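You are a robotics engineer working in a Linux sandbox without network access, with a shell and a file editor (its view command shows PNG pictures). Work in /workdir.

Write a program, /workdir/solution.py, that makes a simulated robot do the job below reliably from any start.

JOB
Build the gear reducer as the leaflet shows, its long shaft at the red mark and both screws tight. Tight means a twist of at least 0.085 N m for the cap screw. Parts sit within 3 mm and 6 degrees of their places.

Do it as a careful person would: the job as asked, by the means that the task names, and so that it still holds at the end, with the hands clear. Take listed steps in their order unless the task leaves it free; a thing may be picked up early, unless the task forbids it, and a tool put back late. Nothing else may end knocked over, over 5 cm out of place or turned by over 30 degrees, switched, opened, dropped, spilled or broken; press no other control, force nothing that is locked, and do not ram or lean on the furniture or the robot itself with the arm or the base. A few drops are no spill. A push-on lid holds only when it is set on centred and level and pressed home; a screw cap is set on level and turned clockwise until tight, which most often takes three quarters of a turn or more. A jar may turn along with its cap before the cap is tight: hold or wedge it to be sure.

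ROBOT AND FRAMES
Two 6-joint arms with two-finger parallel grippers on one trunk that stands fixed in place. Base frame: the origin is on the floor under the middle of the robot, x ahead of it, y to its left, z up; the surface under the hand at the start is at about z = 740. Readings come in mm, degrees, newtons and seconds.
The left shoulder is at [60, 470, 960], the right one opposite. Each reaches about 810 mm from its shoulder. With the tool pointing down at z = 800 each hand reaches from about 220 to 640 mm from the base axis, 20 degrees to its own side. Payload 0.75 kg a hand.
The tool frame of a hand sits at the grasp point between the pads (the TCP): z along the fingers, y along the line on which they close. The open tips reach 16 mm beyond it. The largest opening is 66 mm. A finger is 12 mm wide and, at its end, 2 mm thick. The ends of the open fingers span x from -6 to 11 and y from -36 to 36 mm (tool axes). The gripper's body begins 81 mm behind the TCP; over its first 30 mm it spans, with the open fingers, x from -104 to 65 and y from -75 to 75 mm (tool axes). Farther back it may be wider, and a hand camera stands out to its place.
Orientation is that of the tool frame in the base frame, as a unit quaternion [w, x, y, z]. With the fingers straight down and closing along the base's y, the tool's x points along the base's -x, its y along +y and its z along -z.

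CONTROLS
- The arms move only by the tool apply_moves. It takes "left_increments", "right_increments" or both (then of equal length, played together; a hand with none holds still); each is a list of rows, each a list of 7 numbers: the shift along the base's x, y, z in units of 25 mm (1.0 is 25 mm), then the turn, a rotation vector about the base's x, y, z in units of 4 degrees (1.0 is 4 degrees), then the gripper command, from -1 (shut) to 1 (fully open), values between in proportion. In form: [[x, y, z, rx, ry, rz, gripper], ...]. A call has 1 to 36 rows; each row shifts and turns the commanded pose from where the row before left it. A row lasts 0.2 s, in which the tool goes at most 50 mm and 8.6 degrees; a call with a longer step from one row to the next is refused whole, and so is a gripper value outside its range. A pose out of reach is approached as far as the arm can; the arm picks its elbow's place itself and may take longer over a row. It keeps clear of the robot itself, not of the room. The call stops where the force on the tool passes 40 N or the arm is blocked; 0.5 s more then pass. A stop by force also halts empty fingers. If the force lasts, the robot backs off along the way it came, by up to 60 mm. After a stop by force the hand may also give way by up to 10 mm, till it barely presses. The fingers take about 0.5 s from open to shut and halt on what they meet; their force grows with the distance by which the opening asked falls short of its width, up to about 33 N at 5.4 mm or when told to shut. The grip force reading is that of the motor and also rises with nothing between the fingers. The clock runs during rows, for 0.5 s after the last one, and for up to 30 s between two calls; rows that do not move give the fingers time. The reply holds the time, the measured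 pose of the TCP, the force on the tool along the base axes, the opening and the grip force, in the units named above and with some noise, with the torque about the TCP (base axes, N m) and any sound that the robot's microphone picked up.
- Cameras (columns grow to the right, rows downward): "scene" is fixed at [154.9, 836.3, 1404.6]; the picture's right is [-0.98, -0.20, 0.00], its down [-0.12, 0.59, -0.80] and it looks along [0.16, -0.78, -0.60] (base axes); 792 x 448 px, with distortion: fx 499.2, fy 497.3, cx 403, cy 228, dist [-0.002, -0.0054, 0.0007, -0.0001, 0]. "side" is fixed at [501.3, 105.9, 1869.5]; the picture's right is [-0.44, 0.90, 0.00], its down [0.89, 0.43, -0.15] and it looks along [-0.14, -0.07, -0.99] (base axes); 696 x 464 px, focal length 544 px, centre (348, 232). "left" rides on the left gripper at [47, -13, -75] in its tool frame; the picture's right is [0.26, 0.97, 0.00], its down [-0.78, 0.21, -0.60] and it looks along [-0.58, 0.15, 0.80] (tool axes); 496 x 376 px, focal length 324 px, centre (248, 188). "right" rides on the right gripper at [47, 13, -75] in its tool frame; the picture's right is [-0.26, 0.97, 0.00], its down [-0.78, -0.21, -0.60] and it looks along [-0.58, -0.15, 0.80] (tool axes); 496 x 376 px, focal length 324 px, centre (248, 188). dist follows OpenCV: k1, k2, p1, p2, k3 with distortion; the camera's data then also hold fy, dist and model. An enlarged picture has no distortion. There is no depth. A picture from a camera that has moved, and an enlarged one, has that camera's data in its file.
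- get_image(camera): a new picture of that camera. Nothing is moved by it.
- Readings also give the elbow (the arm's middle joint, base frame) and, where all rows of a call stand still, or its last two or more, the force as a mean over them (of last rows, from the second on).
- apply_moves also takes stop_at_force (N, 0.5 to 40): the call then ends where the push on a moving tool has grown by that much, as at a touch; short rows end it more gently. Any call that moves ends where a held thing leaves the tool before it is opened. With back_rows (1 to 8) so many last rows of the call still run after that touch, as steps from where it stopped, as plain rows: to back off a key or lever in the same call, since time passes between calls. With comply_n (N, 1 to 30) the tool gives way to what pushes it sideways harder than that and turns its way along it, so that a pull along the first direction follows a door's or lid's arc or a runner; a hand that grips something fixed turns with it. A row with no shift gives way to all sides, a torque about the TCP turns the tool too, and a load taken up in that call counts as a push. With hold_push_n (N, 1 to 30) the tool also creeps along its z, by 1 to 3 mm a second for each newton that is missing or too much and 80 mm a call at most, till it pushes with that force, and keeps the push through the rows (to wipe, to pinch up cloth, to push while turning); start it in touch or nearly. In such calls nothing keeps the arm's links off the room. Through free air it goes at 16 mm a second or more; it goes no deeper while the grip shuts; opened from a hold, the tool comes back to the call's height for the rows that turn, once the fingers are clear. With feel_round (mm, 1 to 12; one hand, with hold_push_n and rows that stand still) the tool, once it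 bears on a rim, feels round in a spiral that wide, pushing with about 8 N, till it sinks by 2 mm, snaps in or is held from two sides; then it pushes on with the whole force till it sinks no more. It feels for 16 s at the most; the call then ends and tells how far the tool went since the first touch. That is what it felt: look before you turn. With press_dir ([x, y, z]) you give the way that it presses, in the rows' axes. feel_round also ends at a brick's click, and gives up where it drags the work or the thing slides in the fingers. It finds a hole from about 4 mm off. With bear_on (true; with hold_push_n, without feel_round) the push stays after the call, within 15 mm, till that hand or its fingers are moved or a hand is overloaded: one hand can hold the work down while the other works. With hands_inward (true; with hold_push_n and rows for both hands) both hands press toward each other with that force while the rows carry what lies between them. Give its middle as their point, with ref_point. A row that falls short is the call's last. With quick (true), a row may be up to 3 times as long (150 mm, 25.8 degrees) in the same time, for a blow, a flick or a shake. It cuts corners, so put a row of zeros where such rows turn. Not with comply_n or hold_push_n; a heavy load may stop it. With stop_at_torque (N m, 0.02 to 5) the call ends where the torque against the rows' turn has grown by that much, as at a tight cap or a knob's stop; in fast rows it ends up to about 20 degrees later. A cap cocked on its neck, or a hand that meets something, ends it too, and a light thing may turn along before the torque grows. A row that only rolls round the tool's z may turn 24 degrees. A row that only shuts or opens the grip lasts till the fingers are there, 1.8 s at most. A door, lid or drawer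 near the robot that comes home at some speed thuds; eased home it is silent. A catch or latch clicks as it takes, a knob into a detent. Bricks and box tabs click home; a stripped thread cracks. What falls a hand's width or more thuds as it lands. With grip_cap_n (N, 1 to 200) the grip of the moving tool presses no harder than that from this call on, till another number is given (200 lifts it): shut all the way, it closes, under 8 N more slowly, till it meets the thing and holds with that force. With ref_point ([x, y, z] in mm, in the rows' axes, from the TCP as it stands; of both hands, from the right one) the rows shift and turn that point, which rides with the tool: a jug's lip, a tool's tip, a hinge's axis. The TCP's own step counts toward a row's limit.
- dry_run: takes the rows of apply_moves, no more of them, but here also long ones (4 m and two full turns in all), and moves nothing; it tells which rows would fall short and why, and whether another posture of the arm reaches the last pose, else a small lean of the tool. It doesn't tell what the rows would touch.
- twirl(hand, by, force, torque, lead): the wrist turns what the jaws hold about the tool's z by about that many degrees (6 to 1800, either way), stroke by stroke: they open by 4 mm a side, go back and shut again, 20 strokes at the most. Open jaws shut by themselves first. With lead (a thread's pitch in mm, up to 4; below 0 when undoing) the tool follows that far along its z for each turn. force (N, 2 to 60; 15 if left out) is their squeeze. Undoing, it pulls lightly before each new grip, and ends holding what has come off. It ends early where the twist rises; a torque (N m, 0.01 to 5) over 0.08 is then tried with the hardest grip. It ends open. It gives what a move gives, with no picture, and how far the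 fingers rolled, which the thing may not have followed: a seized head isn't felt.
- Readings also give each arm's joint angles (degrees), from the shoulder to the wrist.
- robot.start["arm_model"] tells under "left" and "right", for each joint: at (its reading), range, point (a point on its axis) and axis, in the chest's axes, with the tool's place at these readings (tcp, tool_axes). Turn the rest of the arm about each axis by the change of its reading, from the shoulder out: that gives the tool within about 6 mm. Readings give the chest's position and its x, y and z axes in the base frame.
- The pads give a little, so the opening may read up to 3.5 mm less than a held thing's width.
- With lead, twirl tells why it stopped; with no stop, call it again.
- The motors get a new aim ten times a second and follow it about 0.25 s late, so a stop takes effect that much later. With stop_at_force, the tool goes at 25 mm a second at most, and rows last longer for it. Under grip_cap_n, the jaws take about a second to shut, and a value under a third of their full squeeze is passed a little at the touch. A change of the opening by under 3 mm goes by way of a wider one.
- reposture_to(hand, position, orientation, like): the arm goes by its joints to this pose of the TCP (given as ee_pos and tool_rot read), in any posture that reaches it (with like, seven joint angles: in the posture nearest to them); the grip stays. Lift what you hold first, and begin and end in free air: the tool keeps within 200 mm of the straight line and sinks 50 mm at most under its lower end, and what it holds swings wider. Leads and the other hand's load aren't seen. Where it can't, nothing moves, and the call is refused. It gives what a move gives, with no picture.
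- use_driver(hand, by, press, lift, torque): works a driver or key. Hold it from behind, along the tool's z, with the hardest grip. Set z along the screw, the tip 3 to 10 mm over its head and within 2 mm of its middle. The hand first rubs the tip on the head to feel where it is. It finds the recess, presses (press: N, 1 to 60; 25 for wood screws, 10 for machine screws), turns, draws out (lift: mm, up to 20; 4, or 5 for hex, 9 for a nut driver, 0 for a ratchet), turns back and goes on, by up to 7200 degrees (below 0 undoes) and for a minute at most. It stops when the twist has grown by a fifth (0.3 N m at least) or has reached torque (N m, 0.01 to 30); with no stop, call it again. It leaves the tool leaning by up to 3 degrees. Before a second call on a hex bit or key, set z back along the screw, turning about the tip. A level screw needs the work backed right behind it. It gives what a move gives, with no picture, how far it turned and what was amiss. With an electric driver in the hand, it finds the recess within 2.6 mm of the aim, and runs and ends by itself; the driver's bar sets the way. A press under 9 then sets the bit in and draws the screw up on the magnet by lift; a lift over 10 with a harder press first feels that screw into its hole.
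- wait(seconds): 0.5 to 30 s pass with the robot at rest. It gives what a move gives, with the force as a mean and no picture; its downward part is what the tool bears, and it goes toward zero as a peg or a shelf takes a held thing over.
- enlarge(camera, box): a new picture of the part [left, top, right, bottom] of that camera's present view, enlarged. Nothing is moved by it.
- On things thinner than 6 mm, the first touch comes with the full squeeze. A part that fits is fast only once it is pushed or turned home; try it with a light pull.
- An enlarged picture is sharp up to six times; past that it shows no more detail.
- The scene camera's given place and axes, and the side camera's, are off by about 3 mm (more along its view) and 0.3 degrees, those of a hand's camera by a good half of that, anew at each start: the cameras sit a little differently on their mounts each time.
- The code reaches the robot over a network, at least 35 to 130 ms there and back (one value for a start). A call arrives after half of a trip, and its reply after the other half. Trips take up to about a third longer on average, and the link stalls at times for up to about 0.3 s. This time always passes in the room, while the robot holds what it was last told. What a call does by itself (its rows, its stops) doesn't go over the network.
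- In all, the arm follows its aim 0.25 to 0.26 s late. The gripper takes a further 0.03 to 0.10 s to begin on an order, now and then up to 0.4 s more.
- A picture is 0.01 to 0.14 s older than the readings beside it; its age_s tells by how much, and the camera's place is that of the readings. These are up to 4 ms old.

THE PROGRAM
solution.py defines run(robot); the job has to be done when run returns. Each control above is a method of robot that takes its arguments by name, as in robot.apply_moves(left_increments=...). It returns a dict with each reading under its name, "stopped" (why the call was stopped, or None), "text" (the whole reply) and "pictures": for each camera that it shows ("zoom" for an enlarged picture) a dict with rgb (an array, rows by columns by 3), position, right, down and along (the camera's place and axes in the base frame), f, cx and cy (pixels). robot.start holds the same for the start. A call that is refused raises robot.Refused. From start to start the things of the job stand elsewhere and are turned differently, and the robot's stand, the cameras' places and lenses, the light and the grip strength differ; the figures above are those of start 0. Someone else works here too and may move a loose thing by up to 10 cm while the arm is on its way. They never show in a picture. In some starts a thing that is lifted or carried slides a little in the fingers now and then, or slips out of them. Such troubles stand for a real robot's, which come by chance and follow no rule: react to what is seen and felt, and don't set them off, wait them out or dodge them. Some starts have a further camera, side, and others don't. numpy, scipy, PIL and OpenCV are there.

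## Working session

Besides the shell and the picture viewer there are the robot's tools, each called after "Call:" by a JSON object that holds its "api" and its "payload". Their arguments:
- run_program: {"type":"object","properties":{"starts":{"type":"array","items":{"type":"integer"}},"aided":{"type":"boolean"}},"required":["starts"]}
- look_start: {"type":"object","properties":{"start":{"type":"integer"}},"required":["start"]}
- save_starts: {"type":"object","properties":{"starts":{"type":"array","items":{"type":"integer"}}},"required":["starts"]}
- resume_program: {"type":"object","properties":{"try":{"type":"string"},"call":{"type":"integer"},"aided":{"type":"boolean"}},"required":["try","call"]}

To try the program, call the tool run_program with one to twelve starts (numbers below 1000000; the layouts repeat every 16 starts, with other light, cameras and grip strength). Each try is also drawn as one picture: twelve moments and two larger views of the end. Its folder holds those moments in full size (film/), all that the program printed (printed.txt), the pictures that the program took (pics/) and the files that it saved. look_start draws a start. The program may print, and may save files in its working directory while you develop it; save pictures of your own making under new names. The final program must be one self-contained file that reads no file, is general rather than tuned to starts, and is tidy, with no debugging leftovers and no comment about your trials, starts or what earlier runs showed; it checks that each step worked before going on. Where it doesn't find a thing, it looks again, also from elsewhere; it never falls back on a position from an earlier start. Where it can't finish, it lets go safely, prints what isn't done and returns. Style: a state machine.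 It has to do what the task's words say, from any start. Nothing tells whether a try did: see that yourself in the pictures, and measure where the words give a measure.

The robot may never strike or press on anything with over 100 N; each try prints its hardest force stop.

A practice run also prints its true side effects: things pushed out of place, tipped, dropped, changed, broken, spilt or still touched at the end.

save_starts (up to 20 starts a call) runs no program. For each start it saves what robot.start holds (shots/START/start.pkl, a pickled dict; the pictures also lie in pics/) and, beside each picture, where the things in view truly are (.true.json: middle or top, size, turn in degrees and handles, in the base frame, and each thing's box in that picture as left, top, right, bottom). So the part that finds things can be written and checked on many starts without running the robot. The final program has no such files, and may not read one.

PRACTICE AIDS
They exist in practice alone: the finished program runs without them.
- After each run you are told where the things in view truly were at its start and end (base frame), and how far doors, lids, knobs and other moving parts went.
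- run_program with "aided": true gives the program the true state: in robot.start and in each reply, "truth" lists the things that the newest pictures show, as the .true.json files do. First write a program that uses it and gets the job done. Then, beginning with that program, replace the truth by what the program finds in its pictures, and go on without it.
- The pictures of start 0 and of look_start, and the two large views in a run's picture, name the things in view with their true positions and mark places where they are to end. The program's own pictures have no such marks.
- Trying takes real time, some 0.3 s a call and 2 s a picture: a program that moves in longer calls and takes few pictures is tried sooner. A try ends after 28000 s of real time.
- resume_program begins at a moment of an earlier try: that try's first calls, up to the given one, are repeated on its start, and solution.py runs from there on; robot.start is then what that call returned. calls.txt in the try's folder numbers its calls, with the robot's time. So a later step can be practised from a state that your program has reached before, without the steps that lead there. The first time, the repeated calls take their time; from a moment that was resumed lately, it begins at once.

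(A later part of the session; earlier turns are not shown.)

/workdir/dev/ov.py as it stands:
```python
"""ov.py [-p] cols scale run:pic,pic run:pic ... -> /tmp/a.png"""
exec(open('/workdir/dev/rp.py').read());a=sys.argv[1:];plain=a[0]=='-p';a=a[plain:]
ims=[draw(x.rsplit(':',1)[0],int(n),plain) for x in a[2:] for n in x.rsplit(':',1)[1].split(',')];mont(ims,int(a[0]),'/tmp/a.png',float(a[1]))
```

```bash
cd /workdir; cat src/60* src/70*
```

```text
# ---------------------------------------------------------------- the leaflet's steps, and how to hold things for them

class Step:
    """A shape's place on the base. Catches are the levels at which it may hang on its way down, each with its cure."""

    def __init__(self, shape, along, level, catches, play=2.5, slop=2.8, yaw=0.0):
        self.shape, self.along, self.place = shape, along, upright([along, 0, level], yaw)
        self.catches = [(height - level, cure) for height, cure in catches]
        self.entry = self.catches[0][0]
        self.play = play  # it is let go at most this far above its place
        self.slop = slop  # and must then be seen at most this far above or below

    def __str__(self):
        return "seating a %s, %+.0f mm along the base" % (self.shape.name, self.along)


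class Tightening:
    def __init__(self, along):
        self.shape, self.along = SCREW, along

    def __str__(self):
        return "tightening the screw %+.0f mm along the base" % self.along


def leaflet():
    first, middle, last = Base.seats
    housings = list(zip((BLUE_HOUSING, GREEN_HOUSING, BLUE_HOUSING), Base.seats))
    foot, lower, upper, posts, top = 24.0, 43.0, 65.0, Base.height, Base.height + BAR.height
    long, short, hexagon = (foot + LONG_SHAFT.height, "feel"), (foot + SHORT_SHAFT.height, "feel"), (foot + 64.5, "roll")
    return ([Step(shape, x, Base.plate, [(18, "feel")], 1.8, 1.7, 90) for shape, x in housings]
            + [Step(BEARING, x, 28, [(Base.plate + shape.height, "feel")], shape.height - 16.5, 2.2) for shape, x in housings]
            + [Step(shape, x, foot, [(40, "feel")], slop=5) for shape, x in zip((LONG_SHAFT, SHORT_SHAFT, STEPPED_SHAFT), Base.seats)]
            + [Step(SMALL_GEAR, first, lower, [long, short, hexagon]),
               Step(LARGE_GEAR, middle, lower, [short, hexagon, (lower + 8, "roll")]),
               Step(SMALL_GEAR, middle, upper, [short, hexagon]),
               Step(LARGE_GEAR, last, upper, [short, hexagon, (upper + 8, "roll")]),
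               Step(BAR, 0, posts, [long, short])]
            + [Step(SCREW, x, SCREW_SEAT + THREAD, [(top, "feel"), (posts, "feel")], slop=5) for x in Base.posts]
            + [Tightening(x) for x in Base.posts]
            + [Step(WHEEL, first, short[0], [(long[0] - 1, "roll")])])


SCREW_SEAT = Base.height + BAR.height - SCREW.shank  # the level of a tight screw's tip
THREAD = 6.5  # how far a screw stands out when it rests on the start of its thread
PITCHES, HEADINGS = np.arange(-35, 61, 5.0), np.arange(0, 360, 10.0)
GAP, RELEASE_GAP = 7.0, 4.0  # between each open finger and the thing
HOVER = 18.0  # how far over the first catch a held thing is lined up
HAND_OVER = 3.0  # what setting a thing down and taking it again adds to the strain of a plan


def hand_on(shape, T, heading, pitch):
    """The tool on a thing at T; the heading counts from the thing's own turn."""
    return T @ hand_pose(np.array([0, 0, shape.pinch]), heading, pitch)


def overhang(thing):
    """How far a thing rises above the point at which it is gripped."""
    return surroundings(thing, 0)[:, 2].max() - carry(thing.pose, [[0, 0, thing.shape.pinch]])[0, 2]


def every_grip(shape, T):
    """The tool poses on a thing at T, by pitch (rows) and heading."""
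    pitch, heading = np.meshgrid(PITCHES, HEADINGS, indexing="ij")
    return hand_on(shape, T, heading, pitch)


def strain(arm, tools, rise):
    """How awkward it is for the arm to be at the tool poses, and up to rise above them; infinite out of reach."""
    ease = np.minimum(arm.ease(tools), arm.ease(shift(z=rise) @ tools))
    turned = tools @ pose(DOWN)
    askew = wrap(yaw_of(turned) - arm.bearing(tools[..., :3, 3]))
    return np.where(ease > 0, (tilt_of(turned) / 25) ** 2 + (askew / 80) ** 2 + np.maximum(0, 2 - ease / 10) ** 2, np.inf)


def awkwardness(bench, arm, tools, rise, points, without=None):
    """The strain, and more where the points of the hand have little room."""
    costs = strain(arm, tools, rise)
    usable = np.isfinite(costs)
    room = bench.clearance(tools[usable], points, 9, without)
    costs[usable] += np.where(room < 0.7, np.inf, (3 - room / 3) ** 2 / 2)
    return costs


def taking(bench, arm, thing):
    shape = thing.shape
    costs = awkwardness(bench, arm, every_grip(shape, thing.pose), 35, hand_points(shape.width + 2 * GAP))
    level = np.abs(every_grip(shape, thing.pose)[..., 2, 1]) < 0.2
    return np.where(level & ((HEADINGS % 180 == 0) | (shape is not BAR)), costs, np.inf)


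def putting(bench, arm, step, tools):
    """The awkwardness of tool poses at a step's place; their last axis goes once round it."""
    costs = awkwardness(bench, arm, tools, step.entry + HOVER, hand_points(step.shape.width + 2 * RELEASE_GAP, False))
    if any(cure == "roll" for _, cure in step.catches):
        costs = costs + sum(2.0 * np.isinf(np.roll(costs, k, -1)) for k in (-3, -2, -1, 1, 2, 3))
    return costs


def setting_down(bench, arm, shape, tools, without=None):
    return awkwardness(bench, arm, tools, 35, hand_points(shape.width + 2 * GAP), without)


def pair(shape, take, put):
    """The best way to take and to put at one pitch: its cost, the pitch's row and the two headings' columns."""
    total = take[:, :, None] + put[:, None, :]
    if shape.period == 180:
        total = np.where((HEADINGS[:, None] - HEADINGS) % 180 == 0, total, np.inf)
    return (total.min(), *np.unravel_index(total.argmin(), total.shape))


def outside(spots, points):
    """How far, seen from above, the spots lie outside the hull of the points."""
    outline = ConvexHull(points[:, :2]).equations
    return (spots[..., :2] @ outline[:, :2].T + outline[:, 2]).max(-1)


def room_at(bench, shape, spots, without=None):
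    return np.min([outside(spots, carry(T, solid.corners)) for T, solid in bench.bodies(without)], 0) - min(shape.radius, 45)


def free_spots(bench, shape, without=None):
    """Places on the table with room for the shape, and what the lack of more room costs at each."""
    spots = np.column_stack(grid(np.arange(200, 700, 25), np.arange(-600, 601, 25), [bench.table]))
    spots = spots[outside(spots, bench.area) < -min(shape.radius, 45) / 3]
    room = room_at(bench, shape, spots, without)
    return spots[room > 12], (np.maximum(0, 70 - room[room > 12]) / 30) ** 2


def likely_spots(spots, costs, count):
    """The cheapest spots that lie some way from each other."""
    chosen = []
    for k in np.argsort(costs)[:np.isfinite(costs).sum()]:
        if len(chosen) < count and all(norm(spots[k] - other) > 60 for other in chosen):
            chosen.append(spots[k])
    return chosen


class Leg:
    """An arm takes a thing with a grip, to its place or, where there is a spot, to that spot on the table."""

    def __init__(self, cost, arm, thing, row, column, spot=None):
        self.cost, self.arm, self.thing, self.spot = cost, arm, thing, spot
        self.pitch, self.heading = PITCHES[row], HEADINGS[column]

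    def tool(self):
        return hand_on(self.thing.shape, self.thing.pose, self.heading, self.pitch)


def legs_by_a_spot(bench, shape, thing, first, take, second, put):
    """Legs that bring the thing to where it can be taken again, by the second arm, and put in its place."""
    spots, costs = free_spots(bench, shape, thing)
    for arm, other_end in ((first, take), (second, put)):
        tools = hand_pose(spots[:, None] + [0, 0, shape.pinch], arm.bearing(spots)[:, None], PITCHES)
        costs = costs + (strain(arm, tools, 35) + other_end.min(1)).min(1)
    for spot in likely_spots(spots, costs, 3):
        down, up = (setting_down(bench, arm, shape, every_grip(shape, pose(p=spot)), thing) for arm in (first, second))
        for k in range(18 if shape.period == 180 else 1):
            cost, row, column, _ = pair(shape, take, np.roll(down, -k, 1))
            cost += pair(shape, np.roll(up, -k, 1), put)[0] + HAND_OVER * (2 if shape is SCREW else 1)
            yield Leg(cost, first, thing, row, column, upright(spot, HEADINGS[k]))


def best_leg(bench, step, variety):
    """The next leg toward doing the step, or None; with variety, grips a little less than the best get their turn."""
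    shape, chance = step.shape, np.random.default_rng(variety)
    puts = {arm: putting(bench, arm, step, every_grip(shape, bench.reducer.pose @ step.place)) for arm in bench.arms}
    takes = {(arm, thing): taking(bench, arm, thing) + min(variety, 3) * chance.random(puts[arm].shape)
             for arm in bench.arms for thing in bench.all_of(shape)}
    legs = []
    for (arm, thing), take in takes.items():
        cost, row, column, _ = pair(shape, take, puts[arm])
        legs.append(Leg(cost, arm, thing, row, column))
    first, thing = min(takes, key=lambda key: takes[key].min())
    second = min(puts, key=lambda arm: puts[arm].min())
    if shape is not BAR and takes[first, thing].min() + puts[second].min() + HAND_OVER < min(leg.cost for leg in legs):
        legs += legs_by_a_spot(bench, shape, thing, first, takes[first, thing], second, puts[second])
    return min((leg for leg in legs if np.isfinite(leg.cost)), key=lambda leg: leg.cost, default=None)


def aim_at_place(bench, arm, step):
    """The turn about the vertical with which the arm had best seat its load, or None if it can't."""
    turns = np.array([0.0, 180.0]) if step.shape.period == 180 else HEADINGS
    poses = bench.reducer.pose @ step.place @ spin(turns)
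    costs = putting(bench, arm, step, poses @ inv(arm.in_hand))
    return turns[costs.argmin()] if np.isfinite(costs.min()) else None


def aim_at_table(bench, arm, spot=None):
    """The pose in which the arm had best set its load down, on the spot if it can; or None."""
    shape = arm.load
    spots, costs = free_spots(bench, shape)
    costs = costs + strain(arm, upright(spots[:, None], HEADINGS[::3]) @ inv(arm.in_hand), 35).min(1)
    choices = [upright(point, HEADINGS) for point in likely_spots(spots, costs, 4)]
    if spot is not None:
        choices.insert(0, spot @ spin(np.array([0.0, 180.0]) if shape.period == 180 else HEADINGS))
    for poses in choices:
        costs = awkwardness(bench, arm, poses @ inv(arm.in_hand), 35, hand_points(shape.width + 2 * RELEASE_GAP, False))
        if np.isfinite(costs.min()):
            return poses[costs.argmin()]
    return None


def vantage(bench, arm, tool, point):
    """A pose near the tool's, with the load above all of the reducer, from which much of that shows round the point."""
    reducer = bench.reducer
    ahead = np.r_[unit(yaw_of(tool @ pose(DOWN))), 0]
    lowest = carry(tool, bench.moving_points(arm))[:, 2].min()
    back, side, up = grid((0, 40, 80, 120), (-40, 0, 40), max(bench.table + 135 - lowest, 0) + np.array([0, 30]))
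    tools = pose(p=np.outer(-back, ahead) + np.outer(side, np.cross([0, 0, 1], ahead)) + np.outer(up, [0, 0, 1])) @ tool
    points = carry(reducer.pose, own_edges(reducer.shape, carry(inv(reducer.pose), [(tools[0] @ arm.lens())[:3, 3]])[0])[:, :3])
    weights = np.where(norm(points[:, :2] - point[:2], axis=1) < 80, 1.0, 0.4)
    scores = 20 * np.minimum(arm.ease(tools) - 2, 0) - np.hypot(back, side) / 3 - up / 3
    scores += 5 * (bench.clearance(tools, bench.moving_points(arm), 12) - 12)
    for k, option in enumerate(tools):
        view = bench.view_from(arm, option)
        load = Thing(arm.load, option @ arm.in_hand).bodies() if arm.load else []
        seen = view.inside(view.pixels(points)) & unhidden(points, view.T[:3, 3], view.screens + load, 1)
        scores[k] += min(weights[seen].sum(), 140)
    return tools[scores.argmax()]


def stroke_plan(bench, head):
    """The arm, pitch and headings (from, to) with which a screw's head is best turned; None if no arm reaches it."""
    options = []
    for arm in bench.arms:
        for pitch in np.arange(0, 56, 5.0):
            headings = arm.bearing(head) + np.arange(-140, 141, 5.0)
            tools = hand_pose(head, headings, pitch)
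            fine = np.isfinite(strain(arm, tools, 12))
            fine[fine] = bench.clearance(tools[fine], hand_points(SCREW.width + 2 * RELEASE_GAP, False), 5) > 2
            ends = np.flatnonzero(np.diff(np.r_[0, fine, 0])).reshape(-1, 2)
            options += [(headings[b - 1] - headings[a] - 1.5 * pitch, arm, pitch, headings[b - 1], headings[a])
                        for a, b in ends if b - a > 4]
    return max(options, key=lambda option: option[0])[1:] if options else None


# ---------------------------------------------------------------- fitting a held thing into its place

class Fitting:
    """Takes what the arm holds down to its place, the pose P, past the catches of the step."""

    def __init__(self, bench, arm, step, P):
        self.bench, self.arm, self.step, self.P = bench, arm, step, P

    def where(self):
        """Turn and shift of the held thing from its place."""
        return to_twist(inv(self.P) @ self.arm.held().pose)

    def height(self):
        return self.where()[5]

    def is_past(self, level):
        return self.height() < level - 2.2

    def tool_at(self, height):
        return self.P @ shift(z=height) @ inv(self.arm.in_hand)

    def move(self, height, speed):
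        if self.arm.line(self.tool_at(height), speed, free=False):
            raise Jam("the %s was stopped on its way in" % self.step.shape.name)

    def try_straight(self, level):
        if self.height() > level + 6:
            self.move(level + 4, 6)
        before = self.where()  #dev
        self.move(level - 4, 2)
        say("   straight", level, before, self.where(), self.arm.force())  #dev

    def room_to_turn(self, level):
        """How far the hand can swing round the thing, clockwise (negative) and the other way."""
        ends = []
        for turns in np.outer([-1, 1], np.arange(0, 51, 5.0)):
            tools = about(self.P[:3, 3], spin(turns)) @ self.tool_at(level)
            room = self.bench.clearance(tools, hand_points(self.step.shape.width, False), 10)
            fine = (self.arm.ease(tools) > 0) & (room > min(3, room[0] - 0.5))
            ends.append(turns[max(np.argmin(np.r_[fine, False]) - 1, 0)])
        return ends

    def feel(self, level):
        """Feels round for the hole."""
        self.arm.press([np.eye(4)] * 3, 6, feel_round=4)
        say("   felt", self.where(), self.arm.reply["stopped"])  #dev

    def swing(self, level):
        """Turns the thing under a light push."""
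        turn = max(self.room_to_turn(level), key=abs)
        self.arm.press(about(self.P[:3, 3], spin(np.linspace(0, turn, 11)[1:])), 3)
        say("   swung", turn, self.where(), self.arm.reply["stopped"])  #dev
        self.P = self.P @ spin(self.where()[2])

    def hop(self, level):
        """Turns the thing while it is lifted off, so that what lies under it can't turn along."""
        self.move(level + 4, 4)
        self.P = self.P @ spin(min(self.room_to_turn(level)[1], 16))
        self.move(level + 4, 5)
        self.try_straight(level)

    def run(self):
        cures = {"feel": [self.feel], "roll": [self.swing, self.hop, self.feel] + [self.swing, self.hop] * 3}
        self.arm.line(self.tool_at(self.step.entry + 5), 7)
        self.arm.settle(self.tool_at(self.step.entry + 2.5), 0.8)
        for level, kind in self.step.catches:
            for cure in [self.try_straight] + cures[kind]:
                if not self.is_past(level):
                    cure(level)
            if not self.is_past(level):
                raise Jam("the %s hangs %.0f mm above its place" % (self.step.shape.name, self.height()))
        stalls = 0
        while self.height() > self.step.play and stalls < 2:
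            before = self.height()
            self.move(max(before - 9, -2.5), 4)
            say("   down", self.where(), self.arm.force())  #dev
            if self.height() > max(before - 1.5, self.step.play):
                stalls += 1
                self.arm.press([np.eye(4)] * 4, 5)
                say("   pushed", self.where(), self.arm.force())  #dev
```

```bash
cd /workdir; cat src/80*; cat dev/t_full.py; cat dev/rp.py dev/lg.sh
```

```text
# ---------------------------------------------------------------- the job, as a state machine

SETBACKS_PER_STEP = 14
JAMS_PER_GRIP = 4
TIGHT = 0.1  # N m; a little more than the job asks
STROKE_OPENING = 19.0


def spread_out(arm, tools, count):
    """Some of the tool poses that differ much in the arm's posture, in the order of a short tour."""
    postures = arm.joints(tools) * [2, 2, 2, 1, 1, 0.6]
    apart = norm(postures[:, None] - postures, axis=2)
    chosen = [tools[:, 2, 3].argmax()]
    while len(chosen) < min(count, len(tools)):
        chosen.append(apart[:, chosen].min(1).argmax())
    tour = [chosen.pop(0)]
    while chosen:
        tour.append(chosen.pop(apart[tour[-1], chosen].argmin()))
    return tools[tour]


class Job:
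    """Each state is a method that does one thing, checks it and returns the next state. A setback leads to recover."""

    def __init__(self, robot):
        self.robot, self.bench = robot, Bench(robot)
        self.reducer = self.bench.reducer
        self.steps = leaflet()  # those that are still to be done
        self.arm = self.bench.arms[0]
        self.leg = self.turn = self.placed = None
        self.trouble = self.lost_at = None
        self.calibrated = False
        self.setbacks = self.jams = self.variety = 0

    def run(self):
        state = self.find_base
        while state:
            say("--", state.__name__, self.arm.side[0], self.steps and self.step.shape.name, "t", self.robot.t, "call", self.robot.calls)  #dev
            try:
                state = state()
            except (Setback, self.robot.Refused) as trouble:
                self.trouble = trouble
                self.setbacks += 1
                say("!!!!", repr(trouble))  #dev
                state = self.recover if self.setbacks <= SETBACKS_PER_STEP else self.give_up

    @property
    def step(self):
        return self.steps[0]

    def missing(self):
        """The shapes that are still needed and whose place isn't known."""
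        needed = Counter(step.shape for step in self.steps if isinstance(step, Step))
        needed.subtract([thing.shape for thing in self.bench.things] + [self.arm.load])
        if not len(self.bench.area):
            stands = [shape for shape in (RACK, TOOL_BLOCK) if not self.bench.all_of(shape)]
            return [shape for shape in +needed if shape.paint != "odd"] + stands
        return list(+needed)

    def goal(self):
        """The pose in which the load is to be seated."""
        return self.reducer.pose @ shift(*self.reducer.shape.axis(self.step.along)) @ self.step.place @ spin(self.turn)

    def step_done(self):
        self.steps.pop(0)
        self.setbacks = self.jams = self.variety = 0
        return self.plan

    # ---- getting to know the bench

    def find_base(self):
        bench = self.bench

        def missing():
            return [] if self.reducer in bench.things else [BASE]

        for arm in bench.arms:
            if arm not in bench.fingers:
                bench.measure_fingers(arm, self.robot.start["pictures"][arm.side])
            if missing():
                notice(bench, arm, missing)
        search(bench, missing, np.array([450.0, 0.0]))
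        if missing():
            raise Setback("the base is nowhere to be seen")
        return self.calibrate

    def calibrate(self):
        """Looks at the base from several sides with each arm, to learn where the hands truly are."""
        bench, sightings, left_over = self.bench, [], np.inf
        for number, arm in enumerate(bench.arms):
            bench.make_way_for(arm)
            tools = bench.viewpoints(arm, self.reducer.pose[:3, 3] + [0, 0, 30], (250, 320, 400), (-10, 5, 20, 35),
                                     (-40, -20, 0, 20, 40), (-15, 0, 15), 40)
            seen = 0
            for tool in spread_out(arm, tools[tools[:, 2, 3] > bench.table + 170], 6):
                bench.travel(arm, tool)
                view = bench.look(arm, surroundings(self.reducer, 10 if seen > 1 else 45))
                match = fit(view, BASE, self.reducer.pose @ spin(np.arange(-6, 7, 3)), LOOSELY, 20 if seen > 1 else 60)
                for _ in range(2):
                    match = fit(view, BASE, match.pose, LOOSELY)
                if match.quality > 0.55:
                    sightings.append((number, arm.joints(view.tool), inv(view.T) @ match.pose, match.weights([0.12] * 3 + [0.6] * 3)))
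                    left_over, seen = bench.calibrate(sightings), seen + 1
                say("  calib", match.quality, match.count, left_over, show("calib", view, (BASE, match.pose, ())))  #dev
            if seen < 4 or left_over > 1.2:
                for other in bench.arms:
                    other.errors[:6] = other.errors[12:] = 0
                bench.things, bench.table = [], TABLE
                raise Setback("the pictures of the base don't agree")
        say("  errors", *[arm.errors for arm in bench.arms], bench.table, self.reducer.pose[:3, 3], yaw_of(self.reducer.pose))  #dev
        self.calibrated = True
        return self.take_stock

    def take_stock(self):
        bench = self.bench
        search(bench, self.missing, self.lost_at)
        self.lost_at = None
        if not len(bench.area) and (not self.missing() or self.setbacks):
            bench.area = np.vstack([thing.pose[:2, 3] for thing in bench.things] + [surroundings(self.reducer, 0)[:, :2]])
        say("  stock", [shape.name for shape in self.missing()])  #dev
        if not len(bench.area) or self.step.shape in self.missing() and not bench.all_of(self.step.shape):
            raise Setback("not found: " + ", ".join(shape.name for shape in self.missing()))
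        return self.plan

    # ---- fetching a part

    def plan(self):
        if not self.steps:
            return self.finish
        if isinstance(self.step, Tightening):
            return self.tighten
        if self.lost_at is not None or not len(self.bench.area) or not self.bench.all_of(self.step.shape):
            return self.take_stock
        self.leg = best_leg(self.bench, self.step, self.variety)
        if not self.leg:
            raise Lost(self.step.shape, self.bench.all_of(self.step.shape)[0].pose[:3, 3], "can't be reached")
        say("===== leg", self.step.shape.name, self.leg.arm.side, self.leg.cost, "pitch", self.leg.pitch, self.leg.heading, self.leg.thing.pose[:3, 3], self.leg.spot is not None and self.leg.spot[:2, 3])  #dev
        self.arm, self.jams = self.leg.arm, 0
        return self.approach

    def approach(self):
        """Goes over the thing and looks whether it is still there."""
        bench, arm, leg, thing = self.bench, self.arm, self.leg, self.leg.thing
        shape, before = thing.shape, thing.pose
        bench.make_way_for(arm)
        arm.grip = min(shape.width + 2 * GAP, MAX_OPENING)
        bench.travel(arm, shift(z=overhang(thing) + 25) @ leg.tool())
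        inspect(bench, arm, thing)
        change = to_twist(inv(before) @ thing.pose)
        if shape.period < 180 and is_upright(before):
            leg.heading -= change[2]
            change[2] = 0
        if norm(change) > 8:
            self.setbacks += 1
            return self.plan
        return self.grasp

    def grasp(self):
        bench, arm, thing, tool = self.bench, self.arm, self.leg.thing, self.leg.tool()
        shape = thing.shape
        arm.settle(shift(z=overhang(thing) + 8) @ tool, 2.5)
        arm.line(tool, 10)
        arm.settle(tool, 1.2)
        miss = to_twist(inv(tool) @ arm.tool())  #dev
        arm.set_grip(0)
        say("  grasp", miss, arm.opening())  #dev
        bench.things.remove(thing)
        if not shape.width - 4.5 < arm.opening() < shape.width + 2:
            arm.set_grip(shape.width + 2 * GAP)
            arm.lift(overhang(thing) + 10, 6)
            raise Lost(shape, thing.pose[:3, 3], "wasn't caught")
        arm.load, arm.in_hand = shape, inv(arm.tool()) @ thing.pose
        arm.in_hand[1, 3] -= carry(arm.in_hand, [[0, 0, shape.pinch]])[0, 1]
        foot = thing.pose[:3, 3]
        clear = bench.support(foot + [0, 0, 200])
        if norm(carry(inv(self.reducer.pose @ self.step.place), [foot])[0, :2]) < 15:
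            clear = max(clear, (self.reducer.pose @ self.step.place)[2, 3] + self.step.entry)
        if arm.lift(12, 4) or arm.lift(max(clear - foot[2], 18), 10):
            raise Setback("the %s doesn't come up" % shape.name)
        return self.present if self.leg.spot is None else self.set_down

    def set_down(self):
        """Stands the load on a free part of the table, to take it again with another grip or hand."""
        bench, arm, shape = self.bench, self.arm, self.arm.load
        for _ in range(4):
            P = aim_at_table(bench, arm, self.leg.spot)
            if P is None:
                raise Setback("there is no room for the " + shape.name)
            bench.travel(arm, shift(z=60) @ P @ inv(arm.in_hand))
            sight_load(bench, arm)
            notice(bench, arm, self.missing)
            if room_at(bench, shape, P[:3, 3]) > 10 and np.isfinite(strain(arm, P @ inv(arm.in_hand), 0)):
                break
            self.leg.spot = None
        arm.line(shift(z=7) @ P @ inv(arm.in_hand), 10)
        sight_load(bench, arm)
        tool = P @ inv(arm.in_hand)
        arm.settle(shift(z=3) @ tool, 0.8)
        arm.line(shift(z=0.3) @ tool, 1.5)
        thing = self.let_go()
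        say("  stood", to_twist(inv(P) @ thing.pose))  #dev
        thing.pose = upright([*thing.pose[:2, 3], bench.table], yaw_of(thing.pose))
        bench.things.append(thing)
        inspect(bench, arm, thing)
        return self.plan

    def let_go(self):
        """Opens the fingers and draws them off upward; gives the thing as it was held last."""
        arm, thing = self.arm, self.arm.held()
        arm.load = None
        arm.set_grip(thing.shape.width + 2 * RELEASE_GAP)
        arm.lift(8, 4)
        arm.grip = min(thing.shape.width + 2 * GAP, MAX_OPENING)
        arm.lift(overhang(thing) + 17, 10)
        return thing

    # ---- seating it

    def hover(self):
        return shift(z=self.step.entry + HOVER) @ self.goal() @ inv(self.arm.in_hand)

    def entrance(self):
        return self.goal()[:3, 3] + [0, 0, self.step.entry]

    def present(self):
        """Brings the load high over the reducer, and looks whether that still stands where it did."""
        bench, arm = self.bench, self.arm
        self.turn = aim_at_place(bench, arm, self.step)
        if self.turn is None:
            return self.set_aside
        bench.travel(arm, vantage(bench, arm, self.hover(), self.entrance()))
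        sight_load(bench, arm)
        if not sight_base(bench, arm, self.entrance(), wide=True):
            find_reducer(bench, arm)
        return self.line_up

    def line_up(self):
        bench, arm = self.bench, self.arm
        self.turn = aim_at_place(bench, arm, self.step)
        if self.turn is None:
            return self.set_aside
        bench.travel(arm, self.hover())
        sight_load(bench, arm)
        sight_base(bench, arm, self.entrance())
        return self.insert

    def insert(self):
        bench, arm = self.bench, self.arm
        fitting = Fitting(bench, arm, self.step, self.goal())
        fitting.run()
        sight_load(bench, arm)
        say("  inserted", fitting.where())  #dev
        if not fitting.is_past(self.step.catches[-1][0] + 1):
            raise Jam("the %s has slid in the fingers" % arm.load.name)
        return self.release

    def release(self):
        self.placed = self.let_go()
        return self.check

    def check(self):
        """Looks whether the thing sits in its place; if it doesn't, it counts as a loose thing again."""
        bench, thing = self.bench, self.placed
        if check_seated(bench, self.arm, self.step, thing):
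            self.reducer.shape.things.append(Thing(thing.shape, inv(self.reducer.pose) @ thing.pose))
            return self.step_done()
        bench.things.append(thing)
        raise Setback("the %s doesn't sit in its place" % thing.shape.name)

    def set_aside(self):
        """Gives up the present grip."""
        self.variety += 1
        self.setbacks += 1
        self.leg.spot = None
        return self.set_down

    # ---- the screws

    def tighten(self):
        """Turns a screw by its head, stroke by stroke, till it stays put against the torque that is asked for."""
        bench = self.bench
        screw = next(thing for thing in self.reducer.shape.things
                     if thing.shape is SCREW and abs(thing.pose[0, 3] - self.step.along) < 9)

        def head():
            return carry(self.reducer.pose @ screw.pose, [[0, 0, SCREW.pinch]])[0]

        strokes = stroke_plan(bench, head())
        if not strokes:
            raise Setback("no hand reaches the screw")
        self.arm, pitch, first, last = strokes
        arm, headings = self.arm, np.linspace(first, last, 14)
        say("===== strokes", arm.side, pitch, first, last)  #dev
        bench.make_way_for(arm)
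        arm.grip = STROKE_OPENING
        bench.travel(arm, vantage(bench, arm, hand_pose(head(), first, pitch), head()))
        if not sight_base(bench, arm, head(), wide=True):
            find_reducer(bench, arm)
        bench.travel(arm, hand_pose(head() + [0, 0, 15], first, pitch))
        sight_screw(bench, arm, screw)
        arm.line(hand_pose(head() + [0, 0, 3], first, pitch), 7)
        turned = stops = 0
        while turned < 360 * (THREAD + 2.5) and stops < 3:
            sight_screw(bench, arm, screw)
            arm.settle(hand_pose(head() + [0, 0, 0.7], first, pitch), 1.2)
            arm.set_grip(0)
            if arm.opening() < SCREW.width - 3:
                raise Setback("the screw's head wasn't caught")
            sinking = np.outer(np.minimum((first - headings) / 360, max(screw.pose[2, 3] - SCREW_SEAT, 0)), [0, 0, 1])
            stopped = arm.follow(arm.joints(hand_pose(head() + [0, 0, 0.3] - sinking, headings, pitch))[1:], 45, 15,
                                 free=False, quick=True, stop_at_torque=TIGHT + 0.06 * stops)
            reached = last + wrap(yaw_of(arm.tool() @ pose(DOWN)) - last - (first - last) / 2) + (first - last) / 2
            turned, stops = turned + first - reached, stops + bool(stopped)
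            say("  stroke", turned, first - reached, arm.opening(), arm.force(), arm.reply[arm.side + "_moment"], stopped)  #dev
            arm.set_grip(STROKE_OPENING)
            arm.follow(arm.joints(hand_pose(head() + [0, 0, 1.5], np.linspace(reached, first, 14), pitch))[1:], 45, 15, quick=True)
        arm.lift(25, 8)
        return self.step_done()

    # ---- trouble, and the end

    def recover(self):
        """Gets the hand clear, and goes on with the load if there is one."""
        arm, trouble = self.arm, self.trouble
        if isinstance(trouble, Lost):
            self.lost_at = trouble.point
        if not self.calibrated:
            return self.find_base
        if not arm.load:
            if arm.grip < 1:
                arm.set_grip(arm.opening() + 2 * GAP)
            arm.lift(40, 6)
            self.variety += not isinstance(trouble, Lost)
            return self.plan
        if not isinstance(trouble, Jam):
            arm.lift(30, 6)
            return self.present if self.leg.spot is None and self.setbacks % 3 else self.set_aside
        arm.lift(6, 3, free=False)
        arm.lift(max(self.hover()[2, 3] - arm.tool()[2, 3], 10), 7)
        self.jams += 1
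        return self.present if self.jams < JAMS_PER_GRIP else self.set_aside

    def give_up(self):
        print("Giving up:", self.trouble)
        try:
            if self.arm.load:
                self.leg.spot = None
                self.arm.lift(100, 7)
                self.set_down()
        except (Setback, self.robot.Refused) as trouble:
            print("While letting go:", trouble)
        return self.finish

    def finish(self):
        for arm in self.bench.arms:
            try:
                if not arm.load:
                    arm.set_grip(max(arm.grip, arm.opening() + 2 * GAP))
                self.bench.park(arm)
            except (Setback, self.robot.Refused) as trouble:
                print("While drawing back:", trouble)
        if self.steps:
            return print("Not done:", self.step, "and", len(self.steps) - 1, "more")  #dev
            print("Not done:", "; ".join(map(str, self.steps)))
        else:
            print("The reducer is built and both screws are tight.")


def run(robot):
    robot = Counted(robot)  #dev
    return dev_run(Job(robot))  #dev
    Job(robot).run()

def dev_setup(job, n):
    plan, first = job.plan, [True]
    def wrapped():
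        if first and n % 16 in (10, 11, 12, 13):
            job.steps = [job.steps[k] for k in (0, 3, 6, 13, 14, 15, 16, 17, 18)]
        first.clear()
        if job.robot.t > 2000: return job.finish
        return plan()
    wrapped.__name__ = "plan"; job.plan = wrapped
    recover = job.recover
    def limited():
        if job.robot.t > 2000 or job.setbacks > 6: return job.give_up
        return recover()
    limited.__name__ = "recover"; job.recover = limited
"""replay helpers: state(run, picture number) -> bench, arm, view, snap"""
exec(open('/workdir/dev/lib.py').read())
import functools
SHAPES={s.name:s for s in list(globals().values()) if isinstance(s,Shape)}
def folder(run): return sorted(glob.glob('/workdir/runs/'+str(run).replace(':','*_start') if ':' in str(run) else f'/workdir/runs/*_start{run}'))[-1]
@functools.lru_cache(40)
def log(run): return pickle.load(open(folder(run)+'/log.pkl','rb'))
def text(run): return [l.rstrip() for l in open(folder(run)+'/log.txt') if 'joints allow' not in l or '|' in l]
def picture(run,n):
    F=sorted([f for f in glob.glob(f'{folder(run)}/pics/*.png') if '/000_' not in f],key=lambda f:int(f.split('/')[-1].split('_')[0]));N=list(log(run)['snaps']);assert len(F)==len(N),(len(F),len(N));f=F[N.index(n)];d=json.load(open(f[:-4]+'.json'));d['rgb']=cv2.imread(f)[:,:,::-1].copy();return d
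@functools.lru_cache(40)
def start_of(n): return pickle.load(open(f'/workdir/shots/{n%16}/start.pkl','rb'))
class FakeRobot:
    def __init__(s,n): s.start=start_of(n)
def state(run,n):
    S=log(run)['snaps'][n];b=Bench(FakeRobot(int(folder(run).split('start')[-1])));arm=b.arms[S['side']=='right'];arm.errors,arm.mount=S['errors'],S['mount']
    b.table=S['table'];b.reducer.pose=S['base'].copy();b.things=[b.reducer if k=='base' else Thing(SHAPES[k],T.copy()) for k,T in S['things']];b.reducer.shape.things=[Thing(SHAPES[k],T.copy()) for k,T in S['seated']]
    pic=picture(run,n);tool=arm.at(arm.inverse(camera_pose(pic)@inv(arm.mount)));arm.opening=lambda:S['opening'];arm.tool=lambda:tool;arm.load=SHAPES.get(S['load']);arm.in_hand=S['in_hand']
    v=b.view_from(arm,tool,pic);b.look=lambda *a,**k:b.view_from(arm,tool,pic);return b,arm,v,S
def truth(S,word=''):
    T=S['truth'] or [];T=T['things'] if isinstance(T,dict) else T;return [t for t in T if word in t['name']]
VERB=[1]
def say(*a):
    if VERB[0]: print(*[round(float(x),2) if isinstance(x,(float,np.floating)) else x for x in a])
SHOWN=[]
def show(tag,v,*items): SHOWN.append((tag,v,items));return ''
snapshot=truth_near=lambda *a:''
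def draw(run,n,plain=False,s=1.0):
    b,arm,v,S=state(run,n);im=cv2.resize((255*(v.rgb/255)**.8).astype(np.uint8),None,fx=s,fy=s,interpolation=cv2.INTER_CUBIC);tags=''
    for tag,items in S.get('shown',[]):
        tags+=' '+tag
        for name,asm,T in [] if plain else items:
            m=b.reducer.shape if asm else SHAPES[name];others=(arm.held().bodies() if arm.load else []) if asm else [] if tag not in('check','inspect') else b.reducer.bodies()
            im=overlay(v,m,T,others,s,im)
    cv2.putText(im,f'{run} p{n}{tags}',(4,im.shape[0]-8),0,.55,(255,255,0),2);return im
#!/bin/bash
# lg.sh start  -> compact log
f=$(ls -d /workdir/runs/*_start$1 | tail -1)/log.txt
sed 's/\(left\|right\) joints allow a turn about the tool.s z of: \[[^]]*\]\( | \)\?//' $f | grep -v 'TEXT [0-9]* *$\|calib\|^-- \(approach\|grasp\|present\|line_up\|insert\|release\|check\|plan\)' | sed 's/stopped in row [0-9]* ([a-z]* hand): //; s/; the commanded pose is now the measured one//; s/it sank and bears again, or is held from two sides/SANK/'
```

View /workdir/start0/pics/000_scene.png

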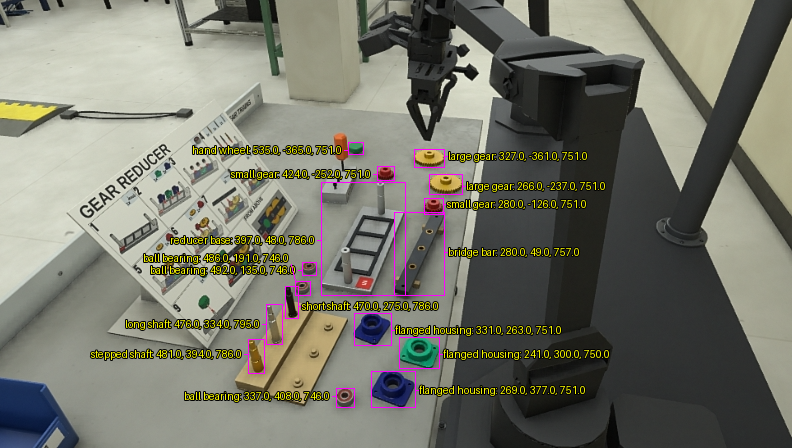

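```bash
cd /workdir; for s in 130 131 132 141 133 137; do echo == $s; dev/lg.sh $s | grep -i 'inspect.*shaft' | head -8; done; python3 dev/ov.py 3 1.0 130:252 131:297 132:236 141:119 133:364 137:402
```

```text
== 130
  inspect long shaft 0.45 30 [0.3 0.1 0. -2. -6.4 -0.1] [p252]
== 131
  inspect long shaft 0.45 20 [-0. -0.1 -0. -1.5 -4.4 -0.2] [p297]
== 132
  inspect long shaft 0.33 20 [0.1 -0.1 -0. 2.1 -8.3 -5.2] [p236]
== 141
  inspect long shaft 0.29 22 [0.5 -0.1 -0. 1. -2.1 13.8] [p119]
== 133
  inspect long shaft 0.78 53 [0. -0.1 -0. -1.3 -0.5 -0.2] [p339]
  inspect short shaft 0.35 19 [-0.1 -0.4 0. 0.4 4.9 2.6] [p364]
== 137
  inspect long shaft 0.7 40 [-0.5 -0.8 -0. -4. 2.8 -12. ] [p402]
  inspect long shaft 0.57 31 [0.1 0.2 0. 0.7 -0.2 0.2] [p404]
  inspect long shaft 0.57 43 [0.6 -0.7 0. -0.6 -3.7 -1.2] [p425]
  inspect long shaft 0.71 53 [-0.4 -1. -0. -1.3 -0.7 -5.1] [p428]
  inspect short shaft 0.75 44 [0.3 -0.1 -0. -9. -0.5 1.1] [p455]
  inspect short shaft 0.73 48 [0.1 -0. -0. 0.4 0.4 0.5] [p457]
  inspect short shaft 0.77 49 [0.2 -0.2 0. -0.2 1. -0.6] [p478]
  inspect short shaft 0.6 39 [1.3 1.5 0. 0.2 -0.9 5.3] [p481]
```

View /tmp/a.png

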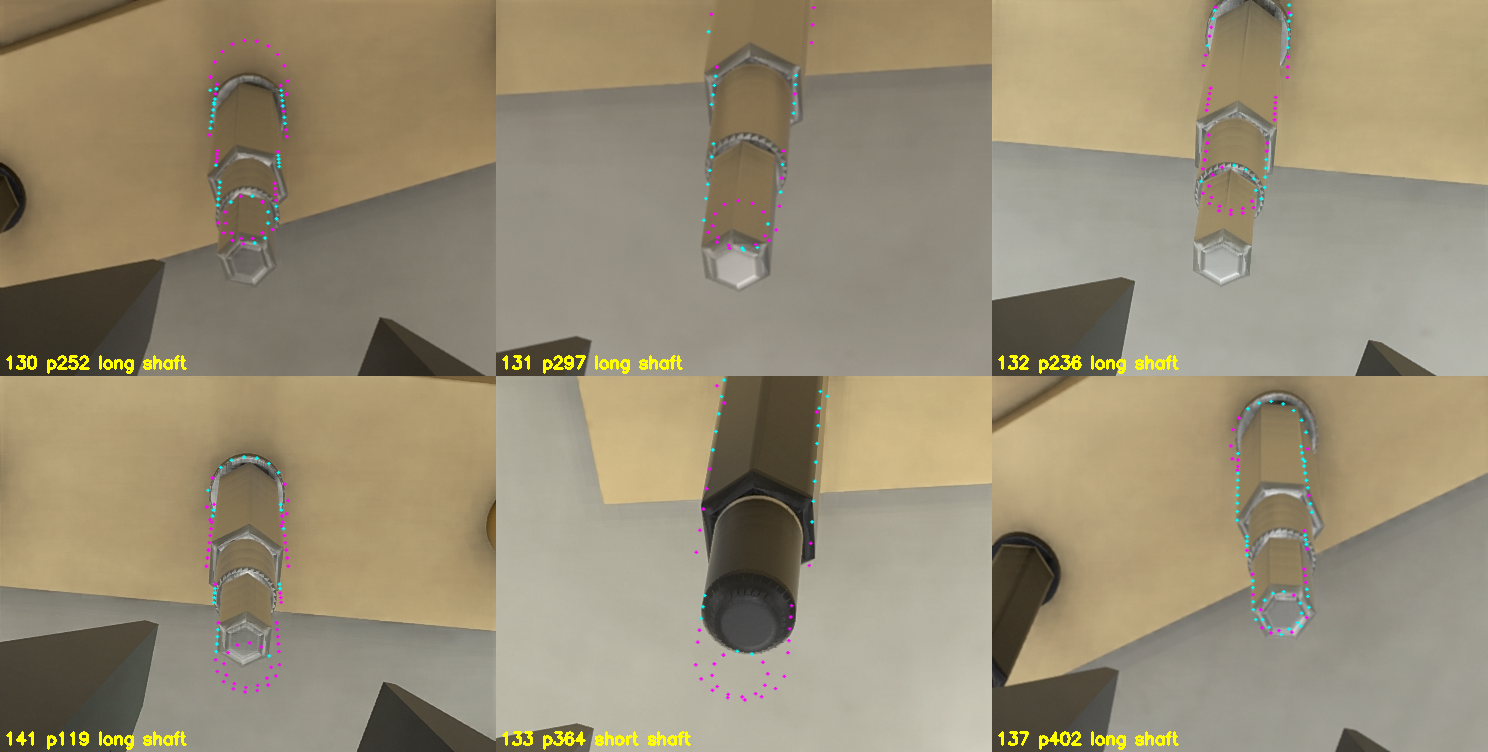

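```bash
cd /workdir; dev/lg.sh 138 | grep -v 'identify\|^  base' | cut -c1-250 | tail -n +4 | head -120
```

```text
  stock []
===== leg blue housing left 0.56 pitch 0.0 300.0 [255.6 248.9 739. ] False
  inspect blue housing 0.91 112 [-0.1 -0.2 0.2 1. 0.4 -0.2] [p61]
  grasp [0.1 -0.2 -0.1 -0.3 0.9 -0.7] 35.3
  held 0.83 85 [-0.3 -0.3 0.3 0.8 -0.9 0.3] 35.3 [p68]
  held 0.81 83 [-0.1 -0.1 0.1 -0. 0. 0.1] 35.3 [p71]
   straight 4.0 [0.1 0.2 -0.3 -0.9 0.1 6.1] [-0.4 -0.4 0.1 0.2 -1. 4.1] [-2.6 2.2 10.1]
      TEXT 77 the left tool went since the first touch: [0.7, 1.3, -4.3]
   felt [-0.6 -0.8 -2. 1.6 0.1 -0.6] None
  held 0.77 62 [0.2 0.7 1.2 -0.1 0.1 0.6] 35.3 [p79]
  inserted [-0.4 -0.2 -0.9 1.4 0.3 0.1]
  seated 0.86 64 | 0.29 24 [-2.8 -0.2 1.4 2.3 0.3 0.9] | 0.43 42 [6.6 0.4 0.7 2.3 0.5 -0.9] [p83] [([432.0, 151.0, 782.0], -176.0, 27)]
  seated 0.87 105 | 0.84 78 [-0.1 4.2 -0.1 -3.2 -0.9 2. ] | 0.85 79 [-0.1 4.2 -0.1 -3.2 -0.8 2.1] [p85] [([425.0, 143.0, 768.0], -173.0, 4)]
  seated 0.98 102 | 0.97 116 [0.2 3.7 0.1 -2.3 0.1 1.8] | 0.97 117 [0.1 3.8 0.1 -2.5 0.1 2. ] [p87] [([425.0, 143.0, 768.0], -173.0, 4)]
!!!! Setback("the blue housing doesn't sit in its place")
-- recover l blue housing t 149.0 call 86
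===== leg blue housing left 2.33 pitch -5.0 320.0 [427.1 142.8 754.8] False
  inspect blue housing 0.49 66 [-0. -3.3 -0.1 -0.2 0.4 1.2] [p90]
  grasp [0. 0.2 -0.1 0.7 0.7 0.3] 35.4
  held 0.82 81 [0.5 3.4 -0.3 1. -0.3 0.3] 35.4 [p99]
  held 0.84 84 [0.1 -0. 0. -0. 0. 0. ] 35.4 [p102]
   straight 4.0 [0.1 -0.1 -0.1 0.5 1.5 5.4] [0. -0.2 -0.3 -0. -0.7 3.2] [-6.6 5.7 7.7]
      TEXT 108 the left tool went since the first touch: [1.5, 0.1, -3.5] | SANK
   felt [-0. -0.8 -0.1 2. -0.6 -0.1] SANK
  held 0.92 80 [0.6 0.3 -0.2 -0.4 0.1 0.8] 35.2 [p110]
  inserted [0.5 -0.5 -0.3 1.5 -0.4 0.6]
  seated 1.0 58 | 0.87 103 [-0.1 -0.3 0.3 0.7 -0.6 0.3] | 0.87 103 [-0.1 -0.3 0.3 0.7 -0.6 0.4] [p114] [([428.0, 143.0, 765.0], -172.0, 0)]
===== leg bearing left 0.41 pitch 0.0 320.0 [328.9 266.6 739. ] False
  inspect bearing 0.75 81 [-0. -0. -0. -0.4 -0.5 1.2] [p116]
  grasp [0.2 -0. -0.2 0.2 0.2 0.5] 24.4
  held 0.61 61 [-0.3 0.2 -0. 0.9 -0.7 1.6] 24.4 [p124]
  held 0.61 61 [-0.1 0.2 0. -0. 0. 0.1] 24.4 [p127]
   straight 8.75 [0.2 0.2 0.1 -1. 0.6 10. ] [-0.4 -0.5 0.2 1.5 -1.3 9.3] [-1.8 0.1 7. ]
      TEXT 133 the left tool went since the first touch: [-2.3, 2.8, -5.0] | SANK
   felt [-0.2 -0.3 0.1 -1. 1.5 4.4] SANK
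  held 0.76 78 [-4.9 -5.5 0. -0.1 -0. 0.5] 24.9 [p135]
  inserted [-5. -5.8 0.1 -0.2 0.7 5. ]
  seated 0.79 122 | 0.67 72 [-0.1 -0.6 0. -0.3 0.4 1.6] | 0.67 72 [0.1 -0.6 -0. -0.4 0.5 1.7] [p139] [([428.0, 144.0, 774.0], -75.0, 0)]
===== leg long shaft left 0.16 pitch 0.0 80.0 [478. 349.7 745. ] False
  inspect long shaft 0.73 44 [-6.6 -1.1 0. 1.1 -10.6 -2. ] [p141]
===== leg long shaft left 0.21 pitch 5.0 80.0 [467.4 348.7 743. ] False
  inspect long shaft 0.63 41 [-1.5 0.2 -0. -0.2 -2.3 -1. ] [p143]
  grasp [0.1 0.1 0.1 0. 0.4 1.1] 11.3
  held 0.48 27 [3.2 -0.7 0. 1.1 1. 4.5] 11.3 [p151]
  held 0.4 25 [3.3 -1.7 0. 1.9 0.7 2.8] 11.3 [p154]
   straight 16.0 [-0.1 0.1 -0.1 0.5 -0.4 19. ] [0.4 -0.2 -0.2 -0.1 0. 11.2] [-1.4 1.2 1.1]
   down [1. -0.3 -0.3 0.4 4.4 10.6] [-4.7 4.3 9.7]
   pushed [1. -0.3 -0.3 0.5 4.8 10.7] [-3. 2. 4.9]
   down [0.8 -0. 0.2 0.3 4. 10.3] [-1.8 2.4 14.2]
   pushed [-0.2 0.2 0.2 -0.7 -0.4 10.3] [-0.5 1. 6. ]
  held 0.4 26 [3.9 0.9 0. 0.1 -5.1 4.1] 11.3 [p165]
  inserted [-0.2 0.2 0.2 -0.7 -0.4 10.3]
  seated 0.73 153 | 0.26 17 [-2.7 0.6 -0. -0. -4.4 -0.1] | 0.3 22 [-2.7 0.5 -0. -0.2 -3.9 -1.6] [p169] []
  seated 0.76 209 | 0.31 23 [-0.5 1.5 0. -1.6 2.2 0.8] | 0.28 21 [0.2 -0.3 -0. -0.2 1.2 4.3] [p171] []
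  seated 0.73 213 | 0.12 8 [-1.2 -1. -0. 2.2 -5.6 -1.3] | 0.15 11 [-0.9 1.1 0. 0.2 1.6 2.3] [p173] []
  seated 0.74 196 | 0.12 8 [-2.5 -1. 0. 0.3 -5.9 -0.7] | 0.2 15 [2.1 1. -0. -1.1 1.9 3.4] [p175] []
!!!! Setback("the long shaft doesn't sit in its place")
-- recover l long shaft t 292.5 call 174
===== leg long shaft left 1.74 pitch 0.0 110.0 [429.6 144.5 773.3] False
  inspect long shaft 0.41 29 [-0.2 0.2 -0. 8.6 -10.7 -7.2] [p178]
!!!! Lost("the long shaft isn't where it was")
-- recover l long shaft t 298.3 call 177
-- take_stock l long shaft t 301.5 call 178
  stock ['long shaft']
!!!! Setback('not found: long shaft')
-- recover l long shaft t 436.1 call 243
-- take_stock l long shaft t 441.3 call 244
  stock ['long shaft']
!!!! Setback('not found: long shaft')
-- recover l long shaft t 567.4 call 308
-- take_stock l long shaft t 570.3 call 309
  stock ['long shaft']
!!!! Setback('not found: long shaft')
-- recover l long shaft t 702.8 call 372
-- take_stock l long shaft t 705.6 call 373
  stock ['long shaft']
!!!! Setback('not found: long shaft')
-- recover l long shaft t 825.0 call 433
-- give_up l long shaft t 825.0 call 433
-- finish l long shaft t 825.0 call 433
```

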